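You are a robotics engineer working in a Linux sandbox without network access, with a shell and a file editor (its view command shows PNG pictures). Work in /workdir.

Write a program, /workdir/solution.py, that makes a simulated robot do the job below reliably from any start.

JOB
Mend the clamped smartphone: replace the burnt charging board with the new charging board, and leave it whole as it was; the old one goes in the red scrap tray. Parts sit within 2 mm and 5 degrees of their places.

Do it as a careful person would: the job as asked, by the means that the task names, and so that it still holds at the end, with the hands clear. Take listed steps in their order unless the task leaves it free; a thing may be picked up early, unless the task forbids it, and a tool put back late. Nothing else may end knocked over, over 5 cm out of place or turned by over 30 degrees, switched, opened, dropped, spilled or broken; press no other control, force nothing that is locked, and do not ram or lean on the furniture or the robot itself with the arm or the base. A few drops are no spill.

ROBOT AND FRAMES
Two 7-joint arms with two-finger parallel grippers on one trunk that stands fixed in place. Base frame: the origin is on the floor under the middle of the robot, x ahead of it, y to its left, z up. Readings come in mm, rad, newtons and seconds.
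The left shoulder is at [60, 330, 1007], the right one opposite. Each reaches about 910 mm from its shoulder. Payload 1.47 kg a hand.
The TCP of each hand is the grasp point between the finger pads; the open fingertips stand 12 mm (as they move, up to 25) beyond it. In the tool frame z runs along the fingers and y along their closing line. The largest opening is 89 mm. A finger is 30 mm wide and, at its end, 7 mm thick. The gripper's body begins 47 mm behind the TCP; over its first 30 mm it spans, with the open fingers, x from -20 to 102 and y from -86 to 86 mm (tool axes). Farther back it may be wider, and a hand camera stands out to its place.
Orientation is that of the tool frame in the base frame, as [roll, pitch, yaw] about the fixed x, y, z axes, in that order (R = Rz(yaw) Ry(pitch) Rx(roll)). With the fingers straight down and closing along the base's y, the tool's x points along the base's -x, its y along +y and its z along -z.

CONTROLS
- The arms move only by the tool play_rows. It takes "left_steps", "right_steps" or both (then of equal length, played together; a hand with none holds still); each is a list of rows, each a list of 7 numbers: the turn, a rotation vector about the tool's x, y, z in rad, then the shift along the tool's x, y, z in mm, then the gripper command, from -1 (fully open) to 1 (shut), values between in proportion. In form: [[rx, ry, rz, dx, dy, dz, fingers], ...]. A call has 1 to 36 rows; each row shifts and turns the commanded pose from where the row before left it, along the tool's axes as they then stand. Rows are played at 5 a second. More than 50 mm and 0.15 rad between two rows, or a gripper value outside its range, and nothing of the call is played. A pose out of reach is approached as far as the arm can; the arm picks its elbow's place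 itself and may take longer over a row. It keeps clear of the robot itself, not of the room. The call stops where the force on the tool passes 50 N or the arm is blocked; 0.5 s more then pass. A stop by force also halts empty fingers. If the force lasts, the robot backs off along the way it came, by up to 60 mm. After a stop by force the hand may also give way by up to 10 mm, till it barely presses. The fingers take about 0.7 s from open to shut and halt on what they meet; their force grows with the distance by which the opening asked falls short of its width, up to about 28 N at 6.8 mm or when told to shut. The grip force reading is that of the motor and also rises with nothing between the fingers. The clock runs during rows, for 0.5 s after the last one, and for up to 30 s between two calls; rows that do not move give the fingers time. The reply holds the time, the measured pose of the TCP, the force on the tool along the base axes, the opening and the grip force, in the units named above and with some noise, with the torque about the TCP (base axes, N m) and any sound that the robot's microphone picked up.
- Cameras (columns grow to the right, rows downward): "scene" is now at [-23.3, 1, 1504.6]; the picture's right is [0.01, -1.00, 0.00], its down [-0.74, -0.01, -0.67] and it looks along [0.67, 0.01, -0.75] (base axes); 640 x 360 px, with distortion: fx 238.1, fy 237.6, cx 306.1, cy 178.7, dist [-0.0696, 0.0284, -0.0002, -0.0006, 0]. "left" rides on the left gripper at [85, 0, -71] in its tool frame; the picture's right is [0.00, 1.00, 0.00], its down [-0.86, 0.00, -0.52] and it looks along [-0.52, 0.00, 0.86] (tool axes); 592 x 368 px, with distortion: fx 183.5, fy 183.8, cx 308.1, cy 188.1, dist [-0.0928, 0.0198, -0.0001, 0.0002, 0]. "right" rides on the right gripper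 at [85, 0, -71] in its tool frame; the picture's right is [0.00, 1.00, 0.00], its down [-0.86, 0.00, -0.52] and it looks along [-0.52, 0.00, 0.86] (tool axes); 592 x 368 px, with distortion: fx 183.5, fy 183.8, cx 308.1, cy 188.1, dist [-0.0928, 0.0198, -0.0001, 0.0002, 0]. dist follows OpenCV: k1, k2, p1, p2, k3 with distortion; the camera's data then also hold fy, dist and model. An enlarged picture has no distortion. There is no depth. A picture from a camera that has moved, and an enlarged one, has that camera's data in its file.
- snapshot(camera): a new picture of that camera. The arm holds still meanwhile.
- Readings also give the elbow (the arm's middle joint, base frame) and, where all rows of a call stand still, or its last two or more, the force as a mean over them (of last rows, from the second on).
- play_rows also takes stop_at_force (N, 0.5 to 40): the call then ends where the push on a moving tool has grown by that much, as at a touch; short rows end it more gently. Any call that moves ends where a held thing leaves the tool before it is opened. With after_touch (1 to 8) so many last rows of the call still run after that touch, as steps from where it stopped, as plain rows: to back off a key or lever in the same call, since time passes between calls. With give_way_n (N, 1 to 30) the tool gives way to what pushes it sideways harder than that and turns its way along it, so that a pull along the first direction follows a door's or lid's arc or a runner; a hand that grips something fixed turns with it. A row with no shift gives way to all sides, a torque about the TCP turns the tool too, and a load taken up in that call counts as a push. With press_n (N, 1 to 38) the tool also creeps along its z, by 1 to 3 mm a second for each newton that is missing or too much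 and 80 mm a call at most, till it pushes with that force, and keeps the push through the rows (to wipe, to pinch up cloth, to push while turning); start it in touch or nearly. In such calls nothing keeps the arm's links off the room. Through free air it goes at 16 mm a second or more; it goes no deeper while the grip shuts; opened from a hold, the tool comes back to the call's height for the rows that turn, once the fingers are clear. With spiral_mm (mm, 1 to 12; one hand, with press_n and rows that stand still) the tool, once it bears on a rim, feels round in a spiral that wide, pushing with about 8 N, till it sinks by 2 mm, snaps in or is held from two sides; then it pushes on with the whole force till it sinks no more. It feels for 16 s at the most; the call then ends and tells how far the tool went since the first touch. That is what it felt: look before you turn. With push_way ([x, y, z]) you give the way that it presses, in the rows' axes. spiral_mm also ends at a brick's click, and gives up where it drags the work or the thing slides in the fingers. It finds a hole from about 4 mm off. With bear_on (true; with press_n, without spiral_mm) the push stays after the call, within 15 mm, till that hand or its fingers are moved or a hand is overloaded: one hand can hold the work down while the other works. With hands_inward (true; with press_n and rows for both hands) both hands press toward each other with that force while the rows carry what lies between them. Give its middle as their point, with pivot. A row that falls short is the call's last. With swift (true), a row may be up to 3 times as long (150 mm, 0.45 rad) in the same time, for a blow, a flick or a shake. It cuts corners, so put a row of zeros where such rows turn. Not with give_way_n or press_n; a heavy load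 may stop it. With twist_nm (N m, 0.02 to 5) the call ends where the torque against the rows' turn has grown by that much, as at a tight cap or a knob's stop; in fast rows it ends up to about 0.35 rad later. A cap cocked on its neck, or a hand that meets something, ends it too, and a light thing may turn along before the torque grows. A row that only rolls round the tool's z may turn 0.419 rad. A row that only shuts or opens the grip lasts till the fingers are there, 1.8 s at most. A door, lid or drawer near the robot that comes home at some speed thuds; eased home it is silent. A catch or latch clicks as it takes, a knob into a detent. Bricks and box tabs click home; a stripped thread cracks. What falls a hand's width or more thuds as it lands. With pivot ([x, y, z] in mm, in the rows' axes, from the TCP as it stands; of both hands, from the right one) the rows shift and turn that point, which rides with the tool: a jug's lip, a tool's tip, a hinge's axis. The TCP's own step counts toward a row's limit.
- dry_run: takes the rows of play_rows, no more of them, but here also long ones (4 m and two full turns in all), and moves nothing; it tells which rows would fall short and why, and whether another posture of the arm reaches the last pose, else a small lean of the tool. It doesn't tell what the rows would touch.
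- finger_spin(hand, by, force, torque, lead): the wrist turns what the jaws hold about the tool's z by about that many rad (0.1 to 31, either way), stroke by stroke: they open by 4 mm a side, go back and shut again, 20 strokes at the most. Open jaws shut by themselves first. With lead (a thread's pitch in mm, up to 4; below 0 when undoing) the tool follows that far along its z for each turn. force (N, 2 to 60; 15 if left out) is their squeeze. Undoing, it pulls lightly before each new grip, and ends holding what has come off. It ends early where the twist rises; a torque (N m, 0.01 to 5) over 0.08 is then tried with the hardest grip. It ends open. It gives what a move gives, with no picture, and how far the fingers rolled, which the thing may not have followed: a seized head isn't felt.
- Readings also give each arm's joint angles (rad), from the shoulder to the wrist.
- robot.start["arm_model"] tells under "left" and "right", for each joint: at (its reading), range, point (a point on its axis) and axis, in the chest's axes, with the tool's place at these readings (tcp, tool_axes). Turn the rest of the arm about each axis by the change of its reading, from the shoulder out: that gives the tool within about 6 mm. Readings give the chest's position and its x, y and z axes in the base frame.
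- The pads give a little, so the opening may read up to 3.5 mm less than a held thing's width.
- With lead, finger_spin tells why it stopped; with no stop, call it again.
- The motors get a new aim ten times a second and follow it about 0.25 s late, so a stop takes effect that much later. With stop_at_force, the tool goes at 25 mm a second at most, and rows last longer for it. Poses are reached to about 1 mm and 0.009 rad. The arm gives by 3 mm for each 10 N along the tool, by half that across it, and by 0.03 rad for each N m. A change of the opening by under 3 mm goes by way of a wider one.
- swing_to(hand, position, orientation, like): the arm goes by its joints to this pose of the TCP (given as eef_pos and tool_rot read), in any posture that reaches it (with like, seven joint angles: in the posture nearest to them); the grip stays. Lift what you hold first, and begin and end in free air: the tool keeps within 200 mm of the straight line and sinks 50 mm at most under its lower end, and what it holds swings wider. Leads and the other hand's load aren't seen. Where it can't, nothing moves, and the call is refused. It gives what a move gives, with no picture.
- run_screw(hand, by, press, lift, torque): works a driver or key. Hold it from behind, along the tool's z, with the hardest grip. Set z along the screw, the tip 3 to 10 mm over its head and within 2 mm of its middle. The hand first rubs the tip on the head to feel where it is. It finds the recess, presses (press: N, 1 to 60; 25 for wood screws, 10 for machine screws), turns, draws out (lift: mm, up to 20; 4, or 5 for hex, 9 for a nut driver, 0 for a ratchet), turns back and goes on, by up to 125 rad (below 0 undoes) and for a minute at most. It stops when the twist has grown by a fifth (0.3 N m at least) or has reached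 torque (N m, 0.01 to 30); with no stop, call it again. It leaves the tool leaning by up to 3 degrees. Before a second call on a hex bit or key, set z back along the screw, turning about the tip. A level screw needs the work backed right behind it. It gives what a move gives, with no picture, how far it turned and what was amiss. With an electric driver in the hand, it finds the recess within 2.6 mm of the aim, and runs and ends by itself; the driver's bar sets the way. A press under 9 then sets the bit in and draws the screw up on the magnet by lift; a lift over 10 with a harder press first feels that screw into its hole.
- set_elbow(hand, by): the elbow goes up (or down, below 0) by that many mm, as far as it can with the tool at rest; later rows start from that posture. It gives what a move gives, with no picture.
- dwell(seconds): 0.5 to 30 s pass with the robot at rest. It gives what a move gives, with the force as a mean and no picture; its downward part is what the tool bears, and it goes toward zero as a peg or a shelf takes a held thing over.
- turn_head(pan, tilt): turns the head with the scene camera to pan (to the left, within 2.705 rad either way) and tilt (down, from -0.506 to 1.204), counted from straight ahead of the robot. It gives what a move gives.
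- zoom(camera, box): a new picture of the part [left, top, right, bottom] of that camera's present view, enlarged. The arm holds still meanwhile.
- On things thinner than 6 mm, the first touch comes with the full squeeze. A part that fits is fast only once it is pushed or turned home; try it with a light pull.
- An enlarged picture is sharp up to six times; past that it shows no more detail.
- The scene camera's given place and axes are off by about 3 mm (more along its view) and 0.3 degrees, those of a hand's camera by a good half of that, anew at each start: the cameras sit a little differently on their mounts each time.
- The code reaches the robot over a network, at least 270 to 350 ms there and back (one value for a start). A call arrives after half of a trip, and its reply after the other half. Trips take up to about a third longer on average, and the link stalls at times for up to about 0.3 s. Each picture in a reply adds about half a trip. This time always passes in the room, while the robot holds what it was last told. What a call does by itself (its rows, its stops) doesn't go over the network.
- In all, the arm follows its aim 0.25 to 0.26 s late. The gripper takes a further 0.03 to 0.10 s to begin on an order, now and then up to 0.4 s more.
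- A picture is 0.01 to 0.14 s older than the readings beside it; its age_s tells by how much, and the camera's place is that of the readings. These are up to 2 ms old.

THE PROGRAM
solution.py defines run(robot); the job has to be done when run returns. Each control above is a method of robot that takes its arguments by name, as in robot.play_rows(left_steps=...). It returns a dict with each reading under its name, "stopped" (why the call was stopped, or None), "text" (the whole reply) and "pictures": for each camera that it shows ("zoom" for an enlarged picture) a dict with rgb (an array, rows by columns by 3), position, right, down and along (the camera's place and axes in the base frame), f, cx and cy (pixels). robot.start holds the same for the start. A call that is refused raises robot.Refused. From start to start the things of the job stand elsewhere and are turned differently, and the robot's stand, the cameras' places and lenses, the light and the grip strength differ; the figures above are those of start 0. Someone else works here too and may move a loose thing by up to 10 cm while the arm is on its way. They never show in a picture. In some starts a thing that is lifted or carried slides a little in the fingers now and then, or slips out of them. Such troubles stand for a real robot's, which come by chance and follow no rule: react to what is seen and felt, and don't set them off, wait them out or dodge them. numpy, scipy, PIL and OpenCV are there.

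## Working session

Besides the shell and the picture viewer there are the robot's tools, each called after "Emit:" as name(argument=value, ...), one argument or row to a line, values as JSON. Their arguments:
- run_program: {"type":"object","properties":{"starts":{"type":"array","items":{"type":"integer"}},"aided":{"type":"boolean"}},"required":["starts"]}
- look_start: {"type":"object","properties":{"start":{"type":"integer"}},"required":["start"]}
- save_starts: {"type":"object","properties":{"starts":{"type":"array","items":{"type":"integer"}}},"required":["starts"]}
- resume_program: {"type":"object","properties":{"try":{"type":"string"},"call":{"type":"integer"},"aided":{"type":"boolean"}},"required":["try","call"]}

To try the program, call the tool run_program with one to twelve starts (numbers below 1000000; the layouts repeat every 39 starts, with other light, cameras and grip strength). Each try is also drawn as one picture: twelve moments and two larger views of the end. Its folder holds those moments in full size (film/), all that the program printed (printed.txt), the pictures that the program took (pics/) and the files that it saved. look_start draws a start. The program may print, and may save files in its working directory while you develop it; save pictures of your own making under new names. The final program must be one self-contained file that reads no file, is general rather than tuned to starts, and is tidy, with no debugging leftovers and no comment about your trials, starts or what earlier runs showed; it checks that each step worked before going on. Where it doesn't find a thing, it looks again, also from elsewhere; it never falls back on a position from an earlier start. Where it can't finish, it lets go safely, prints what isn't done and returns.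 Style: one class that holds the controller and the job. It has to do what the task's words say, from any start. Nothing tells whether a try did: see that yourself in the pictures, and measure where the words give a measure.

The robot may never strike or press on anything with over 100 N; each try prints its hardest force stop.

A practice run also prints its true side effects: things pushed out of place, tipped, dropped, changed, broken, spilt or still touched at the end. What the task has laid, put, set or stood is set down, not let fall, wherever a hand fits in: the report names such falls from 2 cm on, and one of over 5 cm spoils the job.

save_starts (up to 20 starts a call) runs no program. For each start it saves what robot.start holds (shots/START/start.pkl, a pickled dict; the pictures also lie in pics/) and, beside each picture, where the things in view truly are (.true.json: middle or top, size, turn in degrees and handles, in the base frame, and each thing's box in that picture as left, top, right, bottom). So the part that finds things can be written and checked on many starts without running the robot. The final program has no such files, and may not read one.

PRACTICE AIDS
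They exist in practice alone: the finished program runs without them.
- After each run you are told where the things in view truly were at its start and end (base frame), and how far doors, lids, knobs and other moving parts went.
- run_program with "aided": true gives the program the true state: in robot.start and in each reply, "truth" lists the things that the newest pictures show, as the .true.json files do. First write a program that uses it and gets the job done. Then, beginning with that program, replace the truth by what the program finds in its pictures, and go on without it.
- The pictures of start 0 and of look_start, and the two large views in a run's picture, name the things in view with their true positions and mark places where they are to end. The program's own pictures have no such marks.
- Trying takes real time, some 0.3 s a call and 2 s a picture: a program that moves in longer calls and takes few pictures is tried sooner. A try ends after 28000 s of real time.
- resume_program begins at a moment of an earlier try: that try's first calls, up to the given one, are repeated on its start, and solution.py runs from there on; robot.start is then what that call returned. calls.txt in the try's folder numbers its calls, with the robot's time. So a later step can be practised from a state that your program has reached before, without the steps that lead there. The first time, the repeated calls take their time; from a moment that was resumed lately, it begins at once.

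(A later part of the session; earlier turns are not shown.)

```bash
cd /workdir; sed -n 1,420p src/d_job.py
```

```text
# ---------------------------------------------------------------- the controller and the job

CARRY = 15.0       # loads and fingertips travel this far above the seat
HOVER = 20.0       # the last look before a grip is taken from this far above it
ATTEMPTS = 16
ANYWHERE = [8, 8, 8, 0.25, 0.25, 0.25]
LEVEL = [8, 8, 8, 0.01, 0.01, 0.25]


class PhoneRepair:
    """Drives the arms and does the job. A step that goes wrong raises RuntimeError and is tried anew."""

    def __init__(self, robot):
        self.robot = robot
        self.reading = start = robot.start
        self.lens = start['pictures']
        self.aim = {hand: self.tool(hand) for hand in SIDE}    # estimate of the commanded pose, which rows count from
        self.arrivals = {hand: 0 for hand in SIDE}             # how many readings that estimate rests on
        self.asked = {hand: self.gap(hand) for hand in SIDE}
        self.mount = {hand: inverse(self.tool(hand)) @ stated_camera(self.lens[hand]) for hand in SIDE}
        self.shoulder = {hand: np.add(start['chest position'], start['arm_model'][hand]['point'][0]) for hand in SIDE}
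        self.ringer, self.clip = ringer(), clip()
        self.old = board('burnt board', BROWN, (0.1, 0.14, 0.18, 0.24))
        self.new = board('new board', GREEN, (0.05, 0.1))
        self.parts = [self.ringer, self.clip, self.old, self.new]
        self.patches = Record(edges=np.vstack([self.ringer.edges, self.clip.edges]), solids=[], centre=np.array([10, -5, 6.0]))
        self.floor = BENCH
        self.scene_error = np.eye(4)
        self.phone = self.tray = self.bench = self.fitter = None
        self.at_work = None    # the one hand that is over the bench
        self.strained = None   # a hand whose arm may have got into a bad posture
        self.held = None
        self.blocked = []      # places on the bench where something unseen was in the way
        self.snapped = False

    # ------------------------------------------------------------ moving

    def tool(self, hand):
        pose = frame(self.reading[hand + '_eef_pos'])
        pose[:3, :3] = Rotation.from_euler('xyz', self.reading[hand + '_tool_rot']).as_matrix()
        return pose

    def gap(self, hand):
        return self.reading[hand + '_finger_gap']

    def play(self, hand, steps, **options):
        fingers = float(np.clip(1 - 2 * self.asked[hand] / FULL_GAP, -1, 1))
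        rows = [[*map(float, step), fingers] for step in steps]
        for first in range(0, len(rows), 36):
            self.reading = self.robot.play_rows(**{hand + '_steps': rows[first:first + 36]}, **options)
            self.snapped |= 'snap' in self.reading['text']
            if self.reading['stopped']:
                return self.reading['stopped']
        return None

    def set_fingers(self, hand, gap):
        if abs(gap - self.asked[hand]) > 0.1:
            self.asked[hand] = gap
            if self.play(hand, np.zeros((4, 6))):
                self.reset_aim(hand)

    def reset_aim(self, hand):
        self.aim[hand], self.arrivals[hand] = self.tool(hand), 0

    def glide(self, hand, *poses, pace=40.0, touch=None, gain=None):
        """Move straight through the poses. With touch (N), stop at a contact and tell whether there was one.
        A share (gain) of what the hand misses the last pose by is made up for in later moves."""
        steps, start = [], self.aim[hand]
        for pose in poses:
            turn, shift = turn_between(start, pose), pose[:3, 3] - start[:3, 3]
            count = int(max(1, np.ceil(np.linalg.norm(shift) / pace), np.ceil(np.linalg.norm(turn) / 0.14)))
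            steps += [[*turn / count, *shift / count @ (start @ frame(turn=turn * k / count))[:3, :3]] for k in range(count)]
            start = pose
        stopped = self.play(hand, steps + [np.zeros(6)] * 2, **({'stop_at_force': touch} if touch else {}))
        now, end = self.tool(hand), poses[-1]
        if stopped and 'as was asked' in stopped:
            way = shift / np.linalg.norm(shift)
            self.aim[hand] = frame(way * min(0, (now - end)[:3, 3] @ way)) @ end
            return True
        miss = np.r_[apply(inverse(end), now[:3, 3]), turn_between(end, now)]
        if stopped or np.linalg.norm(miss[:3]) > (8 if self.arrivals[hand] else 25) or np.linalg.norm(miss[3:]) > 0.08:
            self.reset_aim(hand)
            self.strained = self.strained if stopped and 'left the tool' in stopped else hand
            raise RuntimeError(f'the {hand} hand did not arrive: {stopped or "out of reach"}')
        self.arrivals[hand] += 1
        self.aim[hand] = nudged(end, miss * (max(0.2, 1 / self.arrivals[hand]) if gain is None else gain))
        return False

    def stretch(self, hand, pose):
        """How far the wrist is from the shoulder; it lies behind the tool and off its axis."""
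        arm = apply(pose, (0, 0, -247)) - self.shoulder[hand]
        across = arm - pose[:3, 2] * (arm @ pose[:3, 2])
        return np.linalg.norm(arm - 76 * across / np.linalg.norm(across))

    def heading(self, hand, pose):
        """The tool's yaw, counted within the single turn that the wrist allows, and how near it is to an end."""
        way = pose[:2, 3] - self.shoulder[hand][:2]
        bearing = np.arctan2(way[1], way[0])
        roll = SIDE[hand] * (yaw_of(pose) - bearing) % (2 * np.pi)
        return bearing + SIDE[hand] * roll, min(roll, 2 * np.pi - roll)

    def reaches(self, hand, pose):
        """Whether the arm gets there without stretching, rolling the wrist to its end or straightening it."""
        way = pose[:2, 3] - self.shoulder[hand][:2]
        return (max(self.stretch(hand, raised(pose, up)) for up in (0, 40)) < STRETCH
                and self.heading(hand, pose)[1] > 0.22 + lean_of(pose) and pose[:2, 2] @ way < 0.33 * np.linalg.norm(way))

    def within_reach(self, hand, pose):
        way = np.append(self.shoulder[hand][:2] - pose[:2, 3], 0)
        return frame(way / np.linalg.norm(way) * 1.1 * max(0, self.stretch(hand, pose) - STRETCH)) @ pose

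    def lowest(self, hand, pose):
        """The height of the lowest point of the hand and its load."""
        points = hand_points(round(self.gap(hand)))
        if self.held:
            points = np.vstack([points, apply(self.held.pose, box_points(bounds(self.held.part), 100))])
        return apply(pose, points)[:, 2].min()

    def aloft(self, hand, pose):
        return raised(pose, max(0, self.floor + SEAT + CARRY - self.lowest(hand, pose)))

    def lane(self, hand, pose):
        """The nearest place where the hand can turn freely, clear of the leaflet and the bench's end."""
        place = apply(inverse(self.phone), pose[:3, 3])
        shift = apply(self.phone, np.minimum(place, (self.bench.back - 135, 200, np.inf))) - pose[:3, 3]
        return self.within_reach(hand, frame(shift) @ pose)

    def travel(self, hand, target):
        """Rise, go to the target or to the place above it at carrying height, and turn on the way."""
        if self.at_work != hand:
            self.park()
            self.at_work = hand
            self.glide(hand, self.gateway(hand))
        start, target = self.aloft(hand, self.aim[hand]), self.aloft(hand, target)
        if start[2, 3] > self.aim[hand][2, 3] + 1:
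            self.glide(hand, start, pace=12)
        heading = self.heading(hand, start)[0]
        swing, stops, poses = self.heading(hand, target)[0] - heading, [start, target], []
        if abs(swing) > 0.15 or np.linalg.norm(turn_between(start, target)) > 0.15:
            first, last = (self.lane(hand, levelled(pose))[:3, 3] for pose in stops)
            stops[1:1] = [self.within_reach(hand, downward(first + share * (last - first), heading + share * swing))
                          for share in np.linspace(0, 1, 2 + int(abs(swing) / 0.55))]
        for here, there in zip(stops, stops[1:]):
            count = 1 + int(abs(lean_of(here) - lean_of(there)) / 0.25)
            poses += [self.aloft(hand, blend(here, there, (k + 1) / count)) for k in range(count)]
        self.glide(hand, *poses, pace=30 if self.held else 45)

    def gateway(self, hand):
        """Where a hand passes, high up, between its parking place and the bench."""
        return downward((500, self.phone[1, 3] + 100 * SIDE[hand], 1010), SIDE[hand] * np.pi / 2)

    def parking(self, hand):
        return downward((380, 380 * SIDE[hand], 1050), SIDE[hand] * np.pi / 2)

    def park(self):
        if self.at_work:
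            hand = self.at_work
            self.travel(hand, self.gateway(hand))
            self.glide(hand, self.parking(hand))
            self.at_work = None

    def withdraw(self, hand):
        """Bring an arm from free air into the elbow-up posture and out of the scene camera's way."""
        pose = downward((440, 240 * SIDE[hand], 1030), SIDE[hand] * np.pi / 2)
        try:
            self.reading = self.robot.swing_to(hand=hand, position=pose[:3, 3].tolist(), like=ELBOW_UP,
                                               orientation=Rotation.from_matrix(pose[:3, :3]).as_euler('xyz').tolist())
            self.reset_aim(hand)
        except self.robot.Refused as refusal:
            print(f'The {hand} arm keeps its posture: {refusal}')
        self.glide(hand, self.parking(hand))
        self.at_work = None if self.at_work == hand else self.at_work

    def ease(self, hand, target, points, tolerance, touch):
        """Come down on the target, and hop on it until these points of the tool are within the tolerance
        (sideways, up and down). Tells whether it ended at a contact instead."""
        for attempt in range(7):
            if attempt:
                self.glide(hand, raised(target, 2.5), gain=0)
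            if self.glide(hand, target, pace=2, touch=touch, gain=0.6):
                return True
            miss = apply(self.tool(hand), points) - apply(target, points)
            if np.linalg.norm(miss[:, :2], axis=1).max() < tolerance[0] * (1 + attempt / 8) and abs(miss[:, 2]).max() < tolerance[1]:
                break
        return False

    # ------------------------------------------------------------ looking

    def look(self, hand, point, span):
        """An enlarged picture from the hand's camera that shows span mm round a point."""
        tool = self.tool(hand)
        camera = tool @ self.mount[hand]
        picture = self.robot.zoom(camera=hand, box=zoom_box(self.lens[hand], camera, point, span))['pictures']['zoom']
        margin = np.array([[-0.7], [0.7]])
        covers = [(tool, solid + margin) for solid in finger_boxes(self.gap(hand))] + [(self.phone, pin) for pin in PINS]
        return make_view(picture, camera, covers)

    def look_at(self, hand, part, pose, extra=0.0):
        return self.look(hand, apply(pose, part.centre), 1.15 * np.ptp(bounds(part), axis=0).max() + extra)

    def look_from_above(self, hand, point, height, span):
        self.travel(hand, self.lane(hand, downward(point + (-45, 0, height), SIDE[hand] * np.pi / 2)))
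        return self.look(hand, point, span)

    def survey(self):
        """A plan view of the bench from the scene camera."""
        self.park()
        lens, views = self.lens['scene'], []
        for point in itertools.product((570, 790), (-400, -90, 220), [self.floor]):
            picture = self.robot.zoom(camera='scene', box=zoom_box(lens, stated_camera(lens), point, 0))['pictures']['zoom']
            views.append(make_view(picture, self.scene_error @ stated_camera(picture)))
        return plan_view(views, self.floor, ((440, -600), (900, 480)), 1.5)

    def on_bench(self, pose):
        return self.bench.front < apply(inverse(self.phone), pose[:3, 3])[0] < self.bench.back

    def likeliest(self, view, part, poses, spread, count):
        """Of the poses, those at different places on the bench that fit the view best."""
        fits, places = [fit_pose([view], part, pose, spread, 3.0) for pose in poses if self.on_bench(pose)], []
        for fit in sorted(fits, key=lambda fit: -fit.share):
            if all(np.linalg.norm(apply(fit.pose, part.centre) - apply(other, part.centre)) > 15 for other in places):
                places.append(fit.pose)
        return places[:count]

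    def hints(self, view, part):
        """Where the view's colours suggest that the part is, the likeliest place first."""
        return self.likeliest(view, part, guesses(view, part, self.floor + 4), LEVEL, 3)

    def find_workplace(self):
        """Find the phone, the tray and the new board, then measure the bench's height and both hand cameras."""
        for _ in range(3):
            view = self.survey()
            fits = [best_fit(view, self.patches, [pose], [5, 5, 0.1, 0.001, 0.001, 0.2]) for pose in phone_guesses(view, self.floor)]
            if any(fits):
                break
            self.look_elsewhere()
        else:
            raise RuntimeError('the phone is nowhere to be seen')
        self.phone = rough = min((fit.pose for fit in fits if fit), key=lambda pose: pose[0, 3])
        self.bench = read_bench(view, self.phone)
        self.tray = tray_in(view, self.floor)[0]
        self.new.pose = next(iter(self.hints(view, self.new)), None)
        self.fitter, helper = sorted(SIDE, key=lambda hand: self.stretch(hand, downward(apply(self.phone, (20, -5, 25)))))
        self.feel_bench(helper)
        self.calibrate((helper, self.fitter))
        self.scene_error = frame((*(self.phone - rough)[:2, 3], 0)) @ self.scene_error
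        self.ringer.pose = self.clip.pose = self.old.pose = self.phone

    def find_tray(self):
        self.tray = tray_in(self.survey(), self.floor)[0]
        if self.tray is None:
            self.look_elsewhere()
            raise RuntimeError('the tray is not to be seen')

    def look_elsewhere(self):
        """Turn the head a little further towards the middle of the bench."""
        pan, tilt = self.reading['head pan, tilt']
        self.reading = self.robot.turn_head(pan=pan - 0.15 * np.sign(pan + 0.1), tilt=tilt)
        self.lens = dict(self.lens, scene=self.robot.snapshot(camera='scene')['pictures']['scene'])

    def feel_bench(self, hand):
        """Touch a bare place with the fingertips to learn the bench's true height."""
        poses = (downward(spot + (0, 0, fingertip(20)), SIDE[hand] * np.pi / 2) for spot in self.spots((-65, 100 * SIDE[hand])))
        pose = next((pose for pose in poses if self.reaches(hand, pose) and self.is_bare(pose, box(-30, 30, -35, 35, 0, 0))), None)
        if pose is not None:
            self.travel(hand, pose)
            self.set_fingers(hand, 20)
            if self.glide(hand, raised(pose, 6), pace=8, touch=3) or self.glide(hand, raised(pose, -10), pace=1.5, touch=3):
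                self.floor = self.lowest(hand, self.tool(hand)) + 0.15
                self.phone = flat((*self.phone[:2, 3], self.floor + SEAT), yaw_of(self.phone))
            self.glide(hand, raised(pose, 45))

    def view_patches(self, hand):
        """The edges of the ringer and the clip as the hand's camera sees them from all round."""
        matches, middle = [], apply(self.phone, self.patches.centre)
        for quarters, x, y, height in ((1, 0, 0, 120), (0.05, 0, 0, 55), (1, 0, 0, 55), (1, -60, 0, 70), (2, -40, 0, 70), (2, 0, 0, 55),
                                       (2.9, 0, 0, 55), (2, 0, 40, 110)):
            place = middle + (x, y * SIDE[hand], height)
            self.travel(hand, self.within_reach(hand, downward(place, SIDE[hand] * quarters * np.pi / 2)))
            self.set_fingers(hand, 80)
            view = self.look(hand, middle, 62 if matches else 85)
            fit = best_fit(view, self.patches, phone_guesses(view, self.floor), LEVEL, 0.7)
            if fit:
                matches += fit.matches
                middle = middle if len(matches) > 1 else np.append(apply(fit.pose, self.patches.centre)[:2], middle[2])
        if len(matches) < 4:
            raise RuntimeError(f'the {hand} camera does not show the ringer and the clip')
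        return matches

    def calibrate(self, hands):
        """Solve for the phone's pose and for each camera's place on its hand."""
        def errors(values):
            phone = nudged(self.phone, values[0:6], self.patches.centre)
            return np.concatenate([edge_errors(match, phone, nudged(match.view.camera, step))
                                   for seen, step in zip(matches, values[6:].reshape(-1, 6)) for match in seen])

        matches = [self.view_patches(hand) for hand in hands]
        spread = np.array([20, 20, 0.01, 1e-4, 1e-4, 0.2] + [4, 4, 4, 0.005, 0.005, 0.005] * len(hands))
        values = np.zeros(len(spread))
        for tolerance in (30, 1, 0.3):
            values = solve(errors, values, spread, tolerance, 3)
        if np.median(abs(errors(values))) > 0.35:
            raise RuntimeError('the pictures of the hand cameras do not agree')
        self.phone = nudged(self.phone, values[:6], self.patches.centre)
        for hand, step in zip(hands, values[6:].reshape(-1, 6)):
            self.mount[hand] = nudged(self.mount[hand], step)

    def hand_for(self, part, wanted):
        """The wanted hand if the part is within its reach, else the nearer one."""
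        above = downward(apply(part.pose, part.solids[0].mean(0)) + (0, 0, 25))
        return wanted if self.stretch(wanted, above) < STRETCH else min(SIDE, key=lambda hand: self.stretch(hand, above))

    def places_to_try(self, part, wanted):
        """Where the part was last; then what a look round from high above that place suggests, first by colour
        and then by shape; then what the scene camera suggests."""
        if part.pose is not None:
            middle, hand = apply(part.pose, part.centre), self.hand_for(part, wanted)
            yield part.pose
            view = self.look_from_above(hand, middle, 190, 290)
            yield from self.hints(view, part)
            yield from self.likeliest(view, part, search(view, part, middle, 115, self.floor, 30), ANYWHERE, 4)
        yield from self.hints(self.survey(), part)

    def is_plausible(self, view, part, pose):
        """Whether the part can lie in this pose: on the bench, not sunk into anything, and with no patch on its back."""
        points, centre = apply(pose, box_points(part.solids[0], 4)), apply(pose, part.centre)
        hidden_patch = part.snaps and apply(inverse(pose), view.camera[:3, 3])[2] < 0
        return (self.on_bench(pose) and points[:, 2].min() > self.floor - 6
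                and min(box_distance(solid, apply(inverse(self.phone), points)).min() for solid in CLAMP[:2]) > -6
                and not (hidden_patch and sample(view.maps[YELLOW], pixels(view, centre)[None, None]) > part.mark.levels[0]))

    def recognise(self, view, part, expected):
        """The best fit of the part in a close view. Unless it is plainly upright, every attitude is tried;
        as its back and its sides show few marks, they have to fit better."""
        def stages():
            yield [expected]
            yield guesses(view, part, self.floor + 8)
            yield search(view, part, apply(expected, part.centre), 25, self.floor, 12)

        best = Record(share=0.0)
        for poses in stages():
            for fit in (fit_pose([view], part, pose, ANYWHERE, reach_for(part)) for pose in poses):
                fit.share -= 0.15 * (fit.pose[2, 2] < 0.5)
                if fit.share > best.share and self.is_plausible(view, part, fit.pose):
                    best = fit
            if best.share > 0.8:
                break
        return best

    def find(self, part, wanted):
        """Look for the part until a close picture shows it. Gives the hand that took the picture, and the picture."""
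        sightings = []
        for expected in self.places_to_try(part, wanted):
            hand = self.hand_for(Record(pose=expected, solids=part.solids), wanted)
            view = self.look_from_above(hand, apply(expected, part.centre), 85, np.ptp(bounds(part), axis=0).max() + 45)
            sightings.append((self.recognise(view, part, expected), hand, view))
            if sightings[-1][0].share > 0.68:
                break
        fit, hand, view = max(sightings, key=lambda each: each[0].share, default=(None, None, None))
        if not fit or fit.share < 0.5:
            raise RuntimeError(f'the {part.name} is not to be seen')
        poses = [fit.pose]
        if part is self.clip:    # it looks the same either way round, so take it to have turned the least
            poses.append(nudged(fit.pose, [0, 0, 0, 0, 0, np.pi], part.centre))
            poses.sort(key=lambda pose: np.linalg.norm(turn_between(part.pose, pose)))
        part.pose = self.at_rest(part, poses[0], view, 4.0)
        return hand, view

    def at_rest(self, part, pose, view, doubt):
        """A part that seems to lie on the bench, or within doubt of its seat's height, does so:
        fit it again at just that height."""
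        centre, level = apply(pose, part.centre), lean_of(pose) < (0.2 if part.snaps else 0.045)
        if level or pose[2, 2] < 0:
            lying = levelled(pose) if level else pose
            for base, limit in ((self.floor, 4.0), (self.floor + SEAT + bounds(part)[0, 2], doubt)):
                height = apply(standing(part, lying, base), part.centre)[2]
                if abs(centre[2] - height) < limit:
                    guess = frame(on_plane(view, pixels(view, centre), height) - apply(lying, part.centre)) @ lying
                    fit = fit_pose([view], part, guess, [2, 2, 0.01, 1e-4, 1e-4, 0.1], 1.0)
                    if fit.share > 0.5:
                        return fit.pose
        return pose

    def misfit(self, part, pose):
        """How far the part's holes are from their pins."""
        return np.linalg.norm(apply(pose, part.holes) - apply(self.phone, part.holes), axis=1).max()

    # ------------------------------------------------------------ planning

    def is_clear(self, part, tool, gaps, room):
        """Whether the hand, at these openings, keeps this much room from everything but the part."""
        points = np.vstack([apply(tool, hand_points(round(gap))) for gap in gaps])
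        things = [(self.phone, solid) for solid in (*CLAMP, BENCH_END)] + [(self.phone @ pose, solid) for pose, solid in self.bench.things]
        things += [(other.pose, solid) for other in self.parts if other is not part and other.pose is not None for solid in other.solids]
        things += [(self.tray, solid) for solid in TRAY_WALLS if self.tray is not None]
        return points[:, 2].min() > self.floor + min(room, 0.2) and all(
            box_distance(solid, apply(inverse(pose), points)).min() > room for pose, solid in things)

    def has_room(self, hand, part, tool, grip, room):
        return self.reaches(hand, tool) and self.is_clear(part, tool, (grip.width, grip.opening), room)

    def plan_grip(self, hand, part, goal, shunned):
        """The best grip that the hand reaches and has room for, if possible one that also serves at the goal."""
        def feasible(grip):
            tool = part.pose @ grip.tool
            own = apply(grip.tool, hand_points(round(grip.width)))
            return (self.reaches(hand, tool) and not any(np.allclose(grip.tool, other, atol=0.3) for other in shunned)
                    and all(box_distance(solid, own).min() > 0.4 for solid in part.solids if solid is not grip.solid)
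                    and (grip.seating and self.misfit(part, part.pose) < 1.5
                         or self.is_clear(part, tool, (grip.width, grip.opening), 0.7)))

        usual = sorted(seating_grips(part), key=lambda grip: (
            goal == 'seat' and not self.reaches(hand, self.phone @ grip.tool), -self.heading(hand, part.pose @ grip.tool)[1]))
        usual = usual if part.pose[2, 2] > 0.7 else []
        return next(filter(feasible, usual), None) or next(filter(feasible, other_grips(part, part.pose, self.floor)), None)

    def spots(self, near):
        """Points of the bench, the nearest to a place in the phone's frame first."""
        grid = np.array(list(itertools.product(np.arange(self.bench.front + 45, 20, 8), np.arange(-260, 221, 8), [-SEAT])))
        return apply(self.phone, grid[np.argsort(np.linalg.norm((grid[:, :2] - near) * (2, 1), axis=1))])
```

```bash
cd /workdir; sed -n 421,900p src/d_job.py
```

```text
    def is_bare(self, pose, area, part=None):
        """Whether the bench is free under a box."""
        points = apply(pose, box_points(area * (1, 1, 0), 5))
        cells = np.round(apply(inverse(self.phone), points)[:, :2] - self.bench.corner).astype(int)
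        taken = [(other.pose, bounds(other)) for other in self.parts if other is not part and other.pose is not None] + self.blocked
        return self.bench.bare[tuple(np.clip(cells, 0, np.array(self.bench.bare.shape) - 1).T)].all() and all(
            box_distance(solid, apply(inverse(where), points)).min() > 10 for where, solid in taken)

    # ------------------------------------------------------------ handling

    def pick(self, hand, part, first_view, goal, shunned):
        """Come near the part, look at it again, grip it and lift it."""
        for _ in range(3):
            grip = self.plan_grip(hand, part, goal, shunned)
            if grip is None:
                shunned.clear()
                if self.misfit(part, part.pose) > 1.5:
                    self.draw_clear(hand, part)
                raise RuntimeError(f'there is no room to grip the {part.name}')
            planned = part.pose
            hover = backed_off(planned @ grip.tool, HOVER)
            self.set_fingers(hand, grip.opening)
            self.travel(hand, hover)
            if self.aim[hand][2, 3] > hover[2, 3] + 3:
                self.glide(hand, hover, pace=5, touch=4)
            view = self.look_at(hand, part, planned, 12)
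            fit = fit_pose([first_view, view], part, planned, ANYWHERE, 2.5)
            if fit.share < 0.4:
                raise RuntimeError(f'the {part.name} is no longer where it was')
            part.pose = self.at_rest(part, fit.pose, view, 1.8)
            if np.linalg.norm(apply(part.pose, grip.tool[:3, 3]) - apply(planned, grip.tool[:3, 3])) < 3:
                break
        target, tips = part.pose @ grip.tool, [apply(inverse(grip.tool), grip.contact)]
        if not self.ease(hand, backed_off(target, 6), tips, (1.0, 1.5), touch=4):
            self.ease(hand, target, tips, (0.8, 0.45), touch=3)
        if apply(self.tool(hand), tips)[0, 2] > apply(target, tips)[0, 2] + 1.0:
            shunned.append(grip.tool)
            raise RuntimeError(f'the fingers met something beside the {part.name}')
        self.held = Record(part=part, hand=hand, grip=grip, pose=centred(grip, inverse(self.tool(hand)) @ part.pose), balked=False)
        self.set_fingers(hand, grip.width - SQUEEZE)
        self.check_hold()
        self.glide(hand, backed_off(self.aim[hand], 8), pace=2)
        self.check_hold()

    def draw_clear(self, hand, part):
        """Put the closed fingertips on a part that lies too close to something, and draw it towards the open bench."""
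        points = apply(part.pose, np.vstack([box_points(solid, 3) for solid in part.solids]))
        middle, area = points.mean(0), box(-45, 45, -45, 45, 0, 0)
        spots = self.spots(apply(inverse(self.phone), middle)[:2])
        way = next((spot for spot in spots if self.is_bare(flat(spot), area, part)), spots[0])[:2] - middle[:2]
        shift = frame((*30 * way / np.linalg.norm(way), 0))
        nearest_first = points[np.argsort(np.linalg.norm((points - middle)[:, :2], axis=1) - 4 * points[:, 2])]
        for point, quarter in itertools.product(nearest_first[:300:5], range(4)):
            tool = downward(point, yaw_of(part.pose) + quarter * np.pi / 2)
            under = np.all(abs(apply(inverse(tool), points)[:, :2]) < (12.5, 7), axis=1)
            tool[2, 3] = points[under, 2].max() + fingertip(0)
            if all(self.reaches(hand, pose) and self.is_clear(part, pose, [0], 0.7) for pose in (tool, shift @ tool)):
                self.set_fingers(hand, 0)
                self.travel(hand, tool)
                if self.glide(hand, raised(tool, 5), pace=5, touch=3) or self.glide(hand, raised(tool, -3), pace=1.5, touch=3):
                    self.glide(hand, shift @ raised(self.aim[hand], -1), pace=3, touch=12, gain=0)
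                    part.pose = frame((*(self.tool(hand) - tool)[:2, 3], 0)) @ part.pose
                self.glide(hand, raised(self.aim[hand], HOVER), pace=7)
                return

    def check_hold(self):
        """Raise unless the fingers are as far apart as the held part is wide."""
        held = self.held
        held.part.pose = self.tool(held.hand) @ held.pose
        if not -3.2 < self.gap(held.hand) - held.grip.width < 1.5:
            raise RuntimeError(f'the {held.part.name} is not properly between the fingers')

    def look_in_hand(self):
        """Measure how the held part lies in the hand; it may have slid across the pads or turned between them."""
        held = self.held
        self.check_hold()
        tool = self.tool(held.hand)
        view = self.look_at(held.hand, held.part, tool @ held.pose, 6)
        order = [0, 1, 2, 3, 4, 5] if held.grip.axis else [1, 0, 2, 4, 3, 5]
        fit = fit_pose([view], held.part, tool @ held.pose, np.array([2, 0.5, 0.03, 0.004, 0.004, 0.02])[order], 2.0)
        if fit.share < 0.7:
            fit = max(fit, fit_pose([view], held.part, tool @ held.pose, np.array([4, 0.5, 2, 0.02, 0.2, 0.02])[order], 4.0),
                      key=lambda each: each.share)
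        if fit.share < 0.55:
            raise RuntimeError(f'the {held.part.name} has shifted in the fingers')
        held.pose = inverse(tool) @ fit.pose

    def carry(self, pose):
        """Take the held part to the place above this pose."""
        self.travel(self.held.hand, pose @ inverse(self.held.pose))
        self.check_hold()

    def let_go(self):
        held, self.held = self.held, None
        self.set_fingers(held.hand, max(held.grip.opening, self.gap(held.hand) + 4))
        self.glide(held.hand, raised(self.aim[held.hand], HOVER), pace=7)

    def lower(self, pose, tilt=0.0):
        """Lower the held part, at this tilt, until it is borne, lay it into this pose and let go of it there."""
        held = self.held
        first, *rest = tipping(held, pose, tilt)
        self.carry(first @ held.pose)
        if not self.glide(held.hand, raised(first, 4), pace=5, touch=3):
            self.glide(held.hand, raised(first, -3), pace=1.5, touch=2.5, gain=0)
        self.check_hold()
        short = (self.tool(held.hand) - first)[2, 3]
        if short > 6 and not held.balked:
            held.balked = True
            self.blocked.append((pose, bounds(held.part)))
            raise RuntimeError(f'something is under the {held.part.name}')
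        if rest:
            self.set_fingers(held.hand, held.grip.width - LOOSE)
        for tool in rest:
            if self.glide(held.hand, raised(tool, short - 1), pace=2, touch=15, gain=0):
                break
        held.part.pose = pose
        self.let_go()

    def set_aside(self, taker):
        """Lay the held part on a bare place of the bench from which the taker can pick it up:
        upright if the grip allows, else on its back where there is room to turn it over."""
        held = self.held
        part, hand, grip = held.part, held.hand, held.grip
        tilt = landing(part, grip, inverse(held.pose), 1.0)
        over = np.pi * np.sign(tilt) * (abs(tilt) > STEEPEST)
        lying = frame(turn=over * np.eye(3)[grip.axis])
        lying = standing(part, lying @ frame(-part.centre), 0)
        next_grips = [grip for grip in other_grips(part, lying, 0)[:8] if not grip.moves_only] if over else seating_grips(part)
        area = bounds(part) + np.array([[-14], [14]])
        near = (-62, -10 + 45 * SIDE[taker] * (1 if part.snaps else -1))
        for spot, yaw in itertools.product(self.spots(near), (0, np.pi, np.pi / 2, -np.pi / 2)):
            pose = flat(spot, yaw_of(self.phone) + yaw) @ lying
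            if (self.is_bare(pose, area, part)
                    and all(self.has_room(hand, part, tool, grip, 4) for tool in tipping(held, pose, tilt - over)[::3])
                    and any(self.has_room(taker, part, pose @ other.tool, other, 4) for other in next_grips)):
                self.lower(pose, tilt - over)
                return
        raise RuntimeError(f'there is no free place for the {part.name}')

    def scrap(self):
        """Lay the held part in the tray, looking on the way for where that now stands."""
        part, hand = self.held.part, self.held.hand
        for _ in range(4):
            pose = self.place_in_tray()
            self.carry(pose)
            tray, whole = tray_in(self.look(hand, self.tray[:3, 3], 500), self.floor)
            if tray is None:
                self.tray = None
                raise RuntimeError('the tray is no longer where it was')
            self.tray = tray
            if whole and np.all(abs(apply(inverse(tray) @ pose, box_points(bounds(part), 100))[:, :2]) < np.array(TRAY_SIZE) / 2 - 12):
                self.lower(pose)
                return
        raise RuntimeError('the tray is not properly in sight')

    def place_in_tray(self):
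        """A pose in the tray that the hand reaches, with the hand well away from the bench's end."""
        held, options = self.held, []
        for x, y, yaw in itertools.product((0, -10, 10), (0, -5, 5, -9, 9), (0, np.pi)):
            pose = self.tray @ flat((x, y, TRAY_FLOOR), yaw)
            tool = pose @ inverse(held.pose)
            if self.reaches(held.hand, tool) and self.is_clear(held.part, tool, [held.grip.opening], 4):
                options.append((apply(tool, hand_points(10))[:, 1].max() + 2 * np.hypot(x, y), pose))
        if not options:
            raise RuntimeError(f'the {held.hand} hand cannot lay the {held.part.name} in the tray this way')
        return min(options, key=lambda option: option[0])[1]

    def seat(self):
        """Set the held part on its pins, push it home and let go."""
        held = self.held
        part, hand = held.part, held.hand
        self.carry(self.phone)
        travel_on_pins = PIN_TOP - bounds(part)[0, 2]
        for attempt in range(5):
            self.look_in_hand()
            target = self.phone @ inverse(held.pose)
            if not (self.reaches(hand, target) and self.is_clear(part, target, (held.grip.width, held.grip.opening), -0.3)):
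                raise RuntimeError(f'the {part.name} lies badly in the fingers')
            self.snapped = False
            if not self.ease(hand, raised(target, travel_on_pins + 1.5), apply(held.pose, part.holes), (0.35, 1.0), touch=2.5):
                self.glide(hand, raised(target, -1.3), pace=1, touch=3, gain=0)
                if part.snaps and not self.snapped and (self.tool(hand) - target)[2, 3] < 2:
                    self.glide(hand, raised(target, -3), pace=0.7, touch=7, gain=0)
            self.check_hold()
            if self.snapped or (self.tool(hand) - target)[2, 3] < 1.2:
                part.pose = self.phone
                self.let_go()
                return
            self.glide(hand, raised(target, travel_on_pins + 5), pace=4)
        raise RuntimeError(f'the {part.name} does not go onto its pins')

    def check_seated(self, part):
        covers = [(self.phone, other.solids[0]) for other in (self.clip, self.ringer)
                  if not part.snaps and self.misfit(other, other.pose) < 1]
        fit = fit_pose([self.look_at(self.fitter, part, self.phone, 10)], part, self.phone, [3, 3, 0.01, 1e-3, 1e-3, 0.1], 2.0, covers)
        if fit.share < 0.55 or self.misfit(part, fit.pose) > 1.3:
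            raise RuntimeError(f'the {part.name} does not sit in its place')

    def in_tray(self, part):
        """Whether the whole part is within the tray's walls and below its rim."""
        return bool(np.all(abs(apply(inverse(self.tray) @ part.pose, corners(part))) < TRAY_ROOM))

    def check_scrapped(self):
        view = self.look_from_above(self.at_work, self.tray[:3, 3], 130, 190)
        self.tray, whole = tray_in(view, self.floor)
        fit = best_fit(view, self.old, [self.old.pose, *guesses(view, self.old, self.floor + TRAY_FLOOR)], ANYWHERE, 0.45)
        self.old.pose = fit.pose if fit else self.old.pose
        if not (fit and whole and self.in_tray(self.old)):
            raise RuntimeError('the burnt board is not to be seen in the tray')

    def hand_at(self, goal):
        return min(SIDE, key=lambda hand: self.stretch(hand, downward(self.tray[:3, 3]))) if goal == 'tray' else self.fitter

    def recover(self):
        """After a setback: lay down what is still held, else open the fingers; then sort out the arm's posture."""
        held = self.held
        if held:
            self.set_fingers(held.hand, held.grip.width - SQUEEZE)
            self.play(held.hand, np.zeros((4, 6)))
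            if self.gap(held.hand) > held.grip.width - 3.2:
                self.set_aside(held.hand)
            else:
                held.part.pose = self.tool(held.hand) @ held.pose
                self.let_go()
        hand, self.strained = self.strained, None
        if hand:
            now = self.aim[hand]
            self.glide(hand, raised(now, 60), frame((min(0, 480 - now[0, 3]), 0, max(60, 1000 - now[2, 3]))) @ now)
            self.withdraw(hand)

    def attempt(self, part, goal, shunned):
        """Fetch the part and take it to its goal, or to the bench if the hand or the grip has to change.
        Tells whether it is at its goal."""
        self.recover()
        if goal == 'tray' and self.tray is None:
            self.find_tray()
        taker = self.hand_at(goal)
        hand, view = self.find(part, taker)
        if goal == 'tray' and self.in_tray(part):
            self.check_scrapped()
            return True
        self.pick(hand, part, view, goal, shunned)
        if goal == 'bench' or hand != taker or not self.held.grip.seating:
            self.set_aside(taker)
            return goal == 'bench'
        if goal == 'tray':
            self.scrap()
            self.check_scrapped()
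        else:
            self.seat()
            self.check_seated(part)
        return True

    def bring(self, part, goal):
        """Take a part to its goal: 'bench', 'tray' or 'seat'."""
        shunned = []
        for _ in range(ATTEMPTS):
            try:
                if self.attempt(part, goal, shunned):
                    return
            except (RuntimeError, self.robot.Refused) as setback:
                print(f'Setback: {setback}')
        raise RuntimeError(f'no success with the {part.name}')

    # ------------------------------------------------------------ the job

    def run(self):
        steps = [('take the ringer out', self.ringer, 'bench'), ('take the flex clip out', self.clip, 'bench'),
                 ('put the burnt board in the scrap tray', self.old, 'tray'), ('fit the new board', self.new, 'seat'),
                 ('refit the flex clip', self.clip, 'seat'), ('refit the ringer', self.ringer, 'seat')]
        try:
            for hand in SIDE:
                self.withdraw(hand)
            self.find_workplace()
            while steps:
                self.bring(*steps[0][1:])
                print('Done:', steps.pop(0)[0])
        except (RuntimeError, self.robot.Refused) as failure:
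            print(f'Stopping: {failure}. Not done: {", ".join(step[0] for step in steps)}.')
        self.finish()

    def finish(self):
        """Lay down whatever is still held, if need be just where the hand is, and take the hands away."""
        for attempt in range(4):
            try:
                if self.held and attempt > 1:
                    hand = self.held.hand
                    self.glide(hand, raised(self.aim[hand], self.floor - self.lowest(hand, self.aim[hand])), pace=3, touch=3)
                    self.let_go()
                self.recover()
                self.park()
                return
            except (RuntimeError, self.robot.Refused) as setback:
                print(f'Setback while taking the hands away: {setback}')


def run(robot):
    PhoneRepair(robot).run()
```

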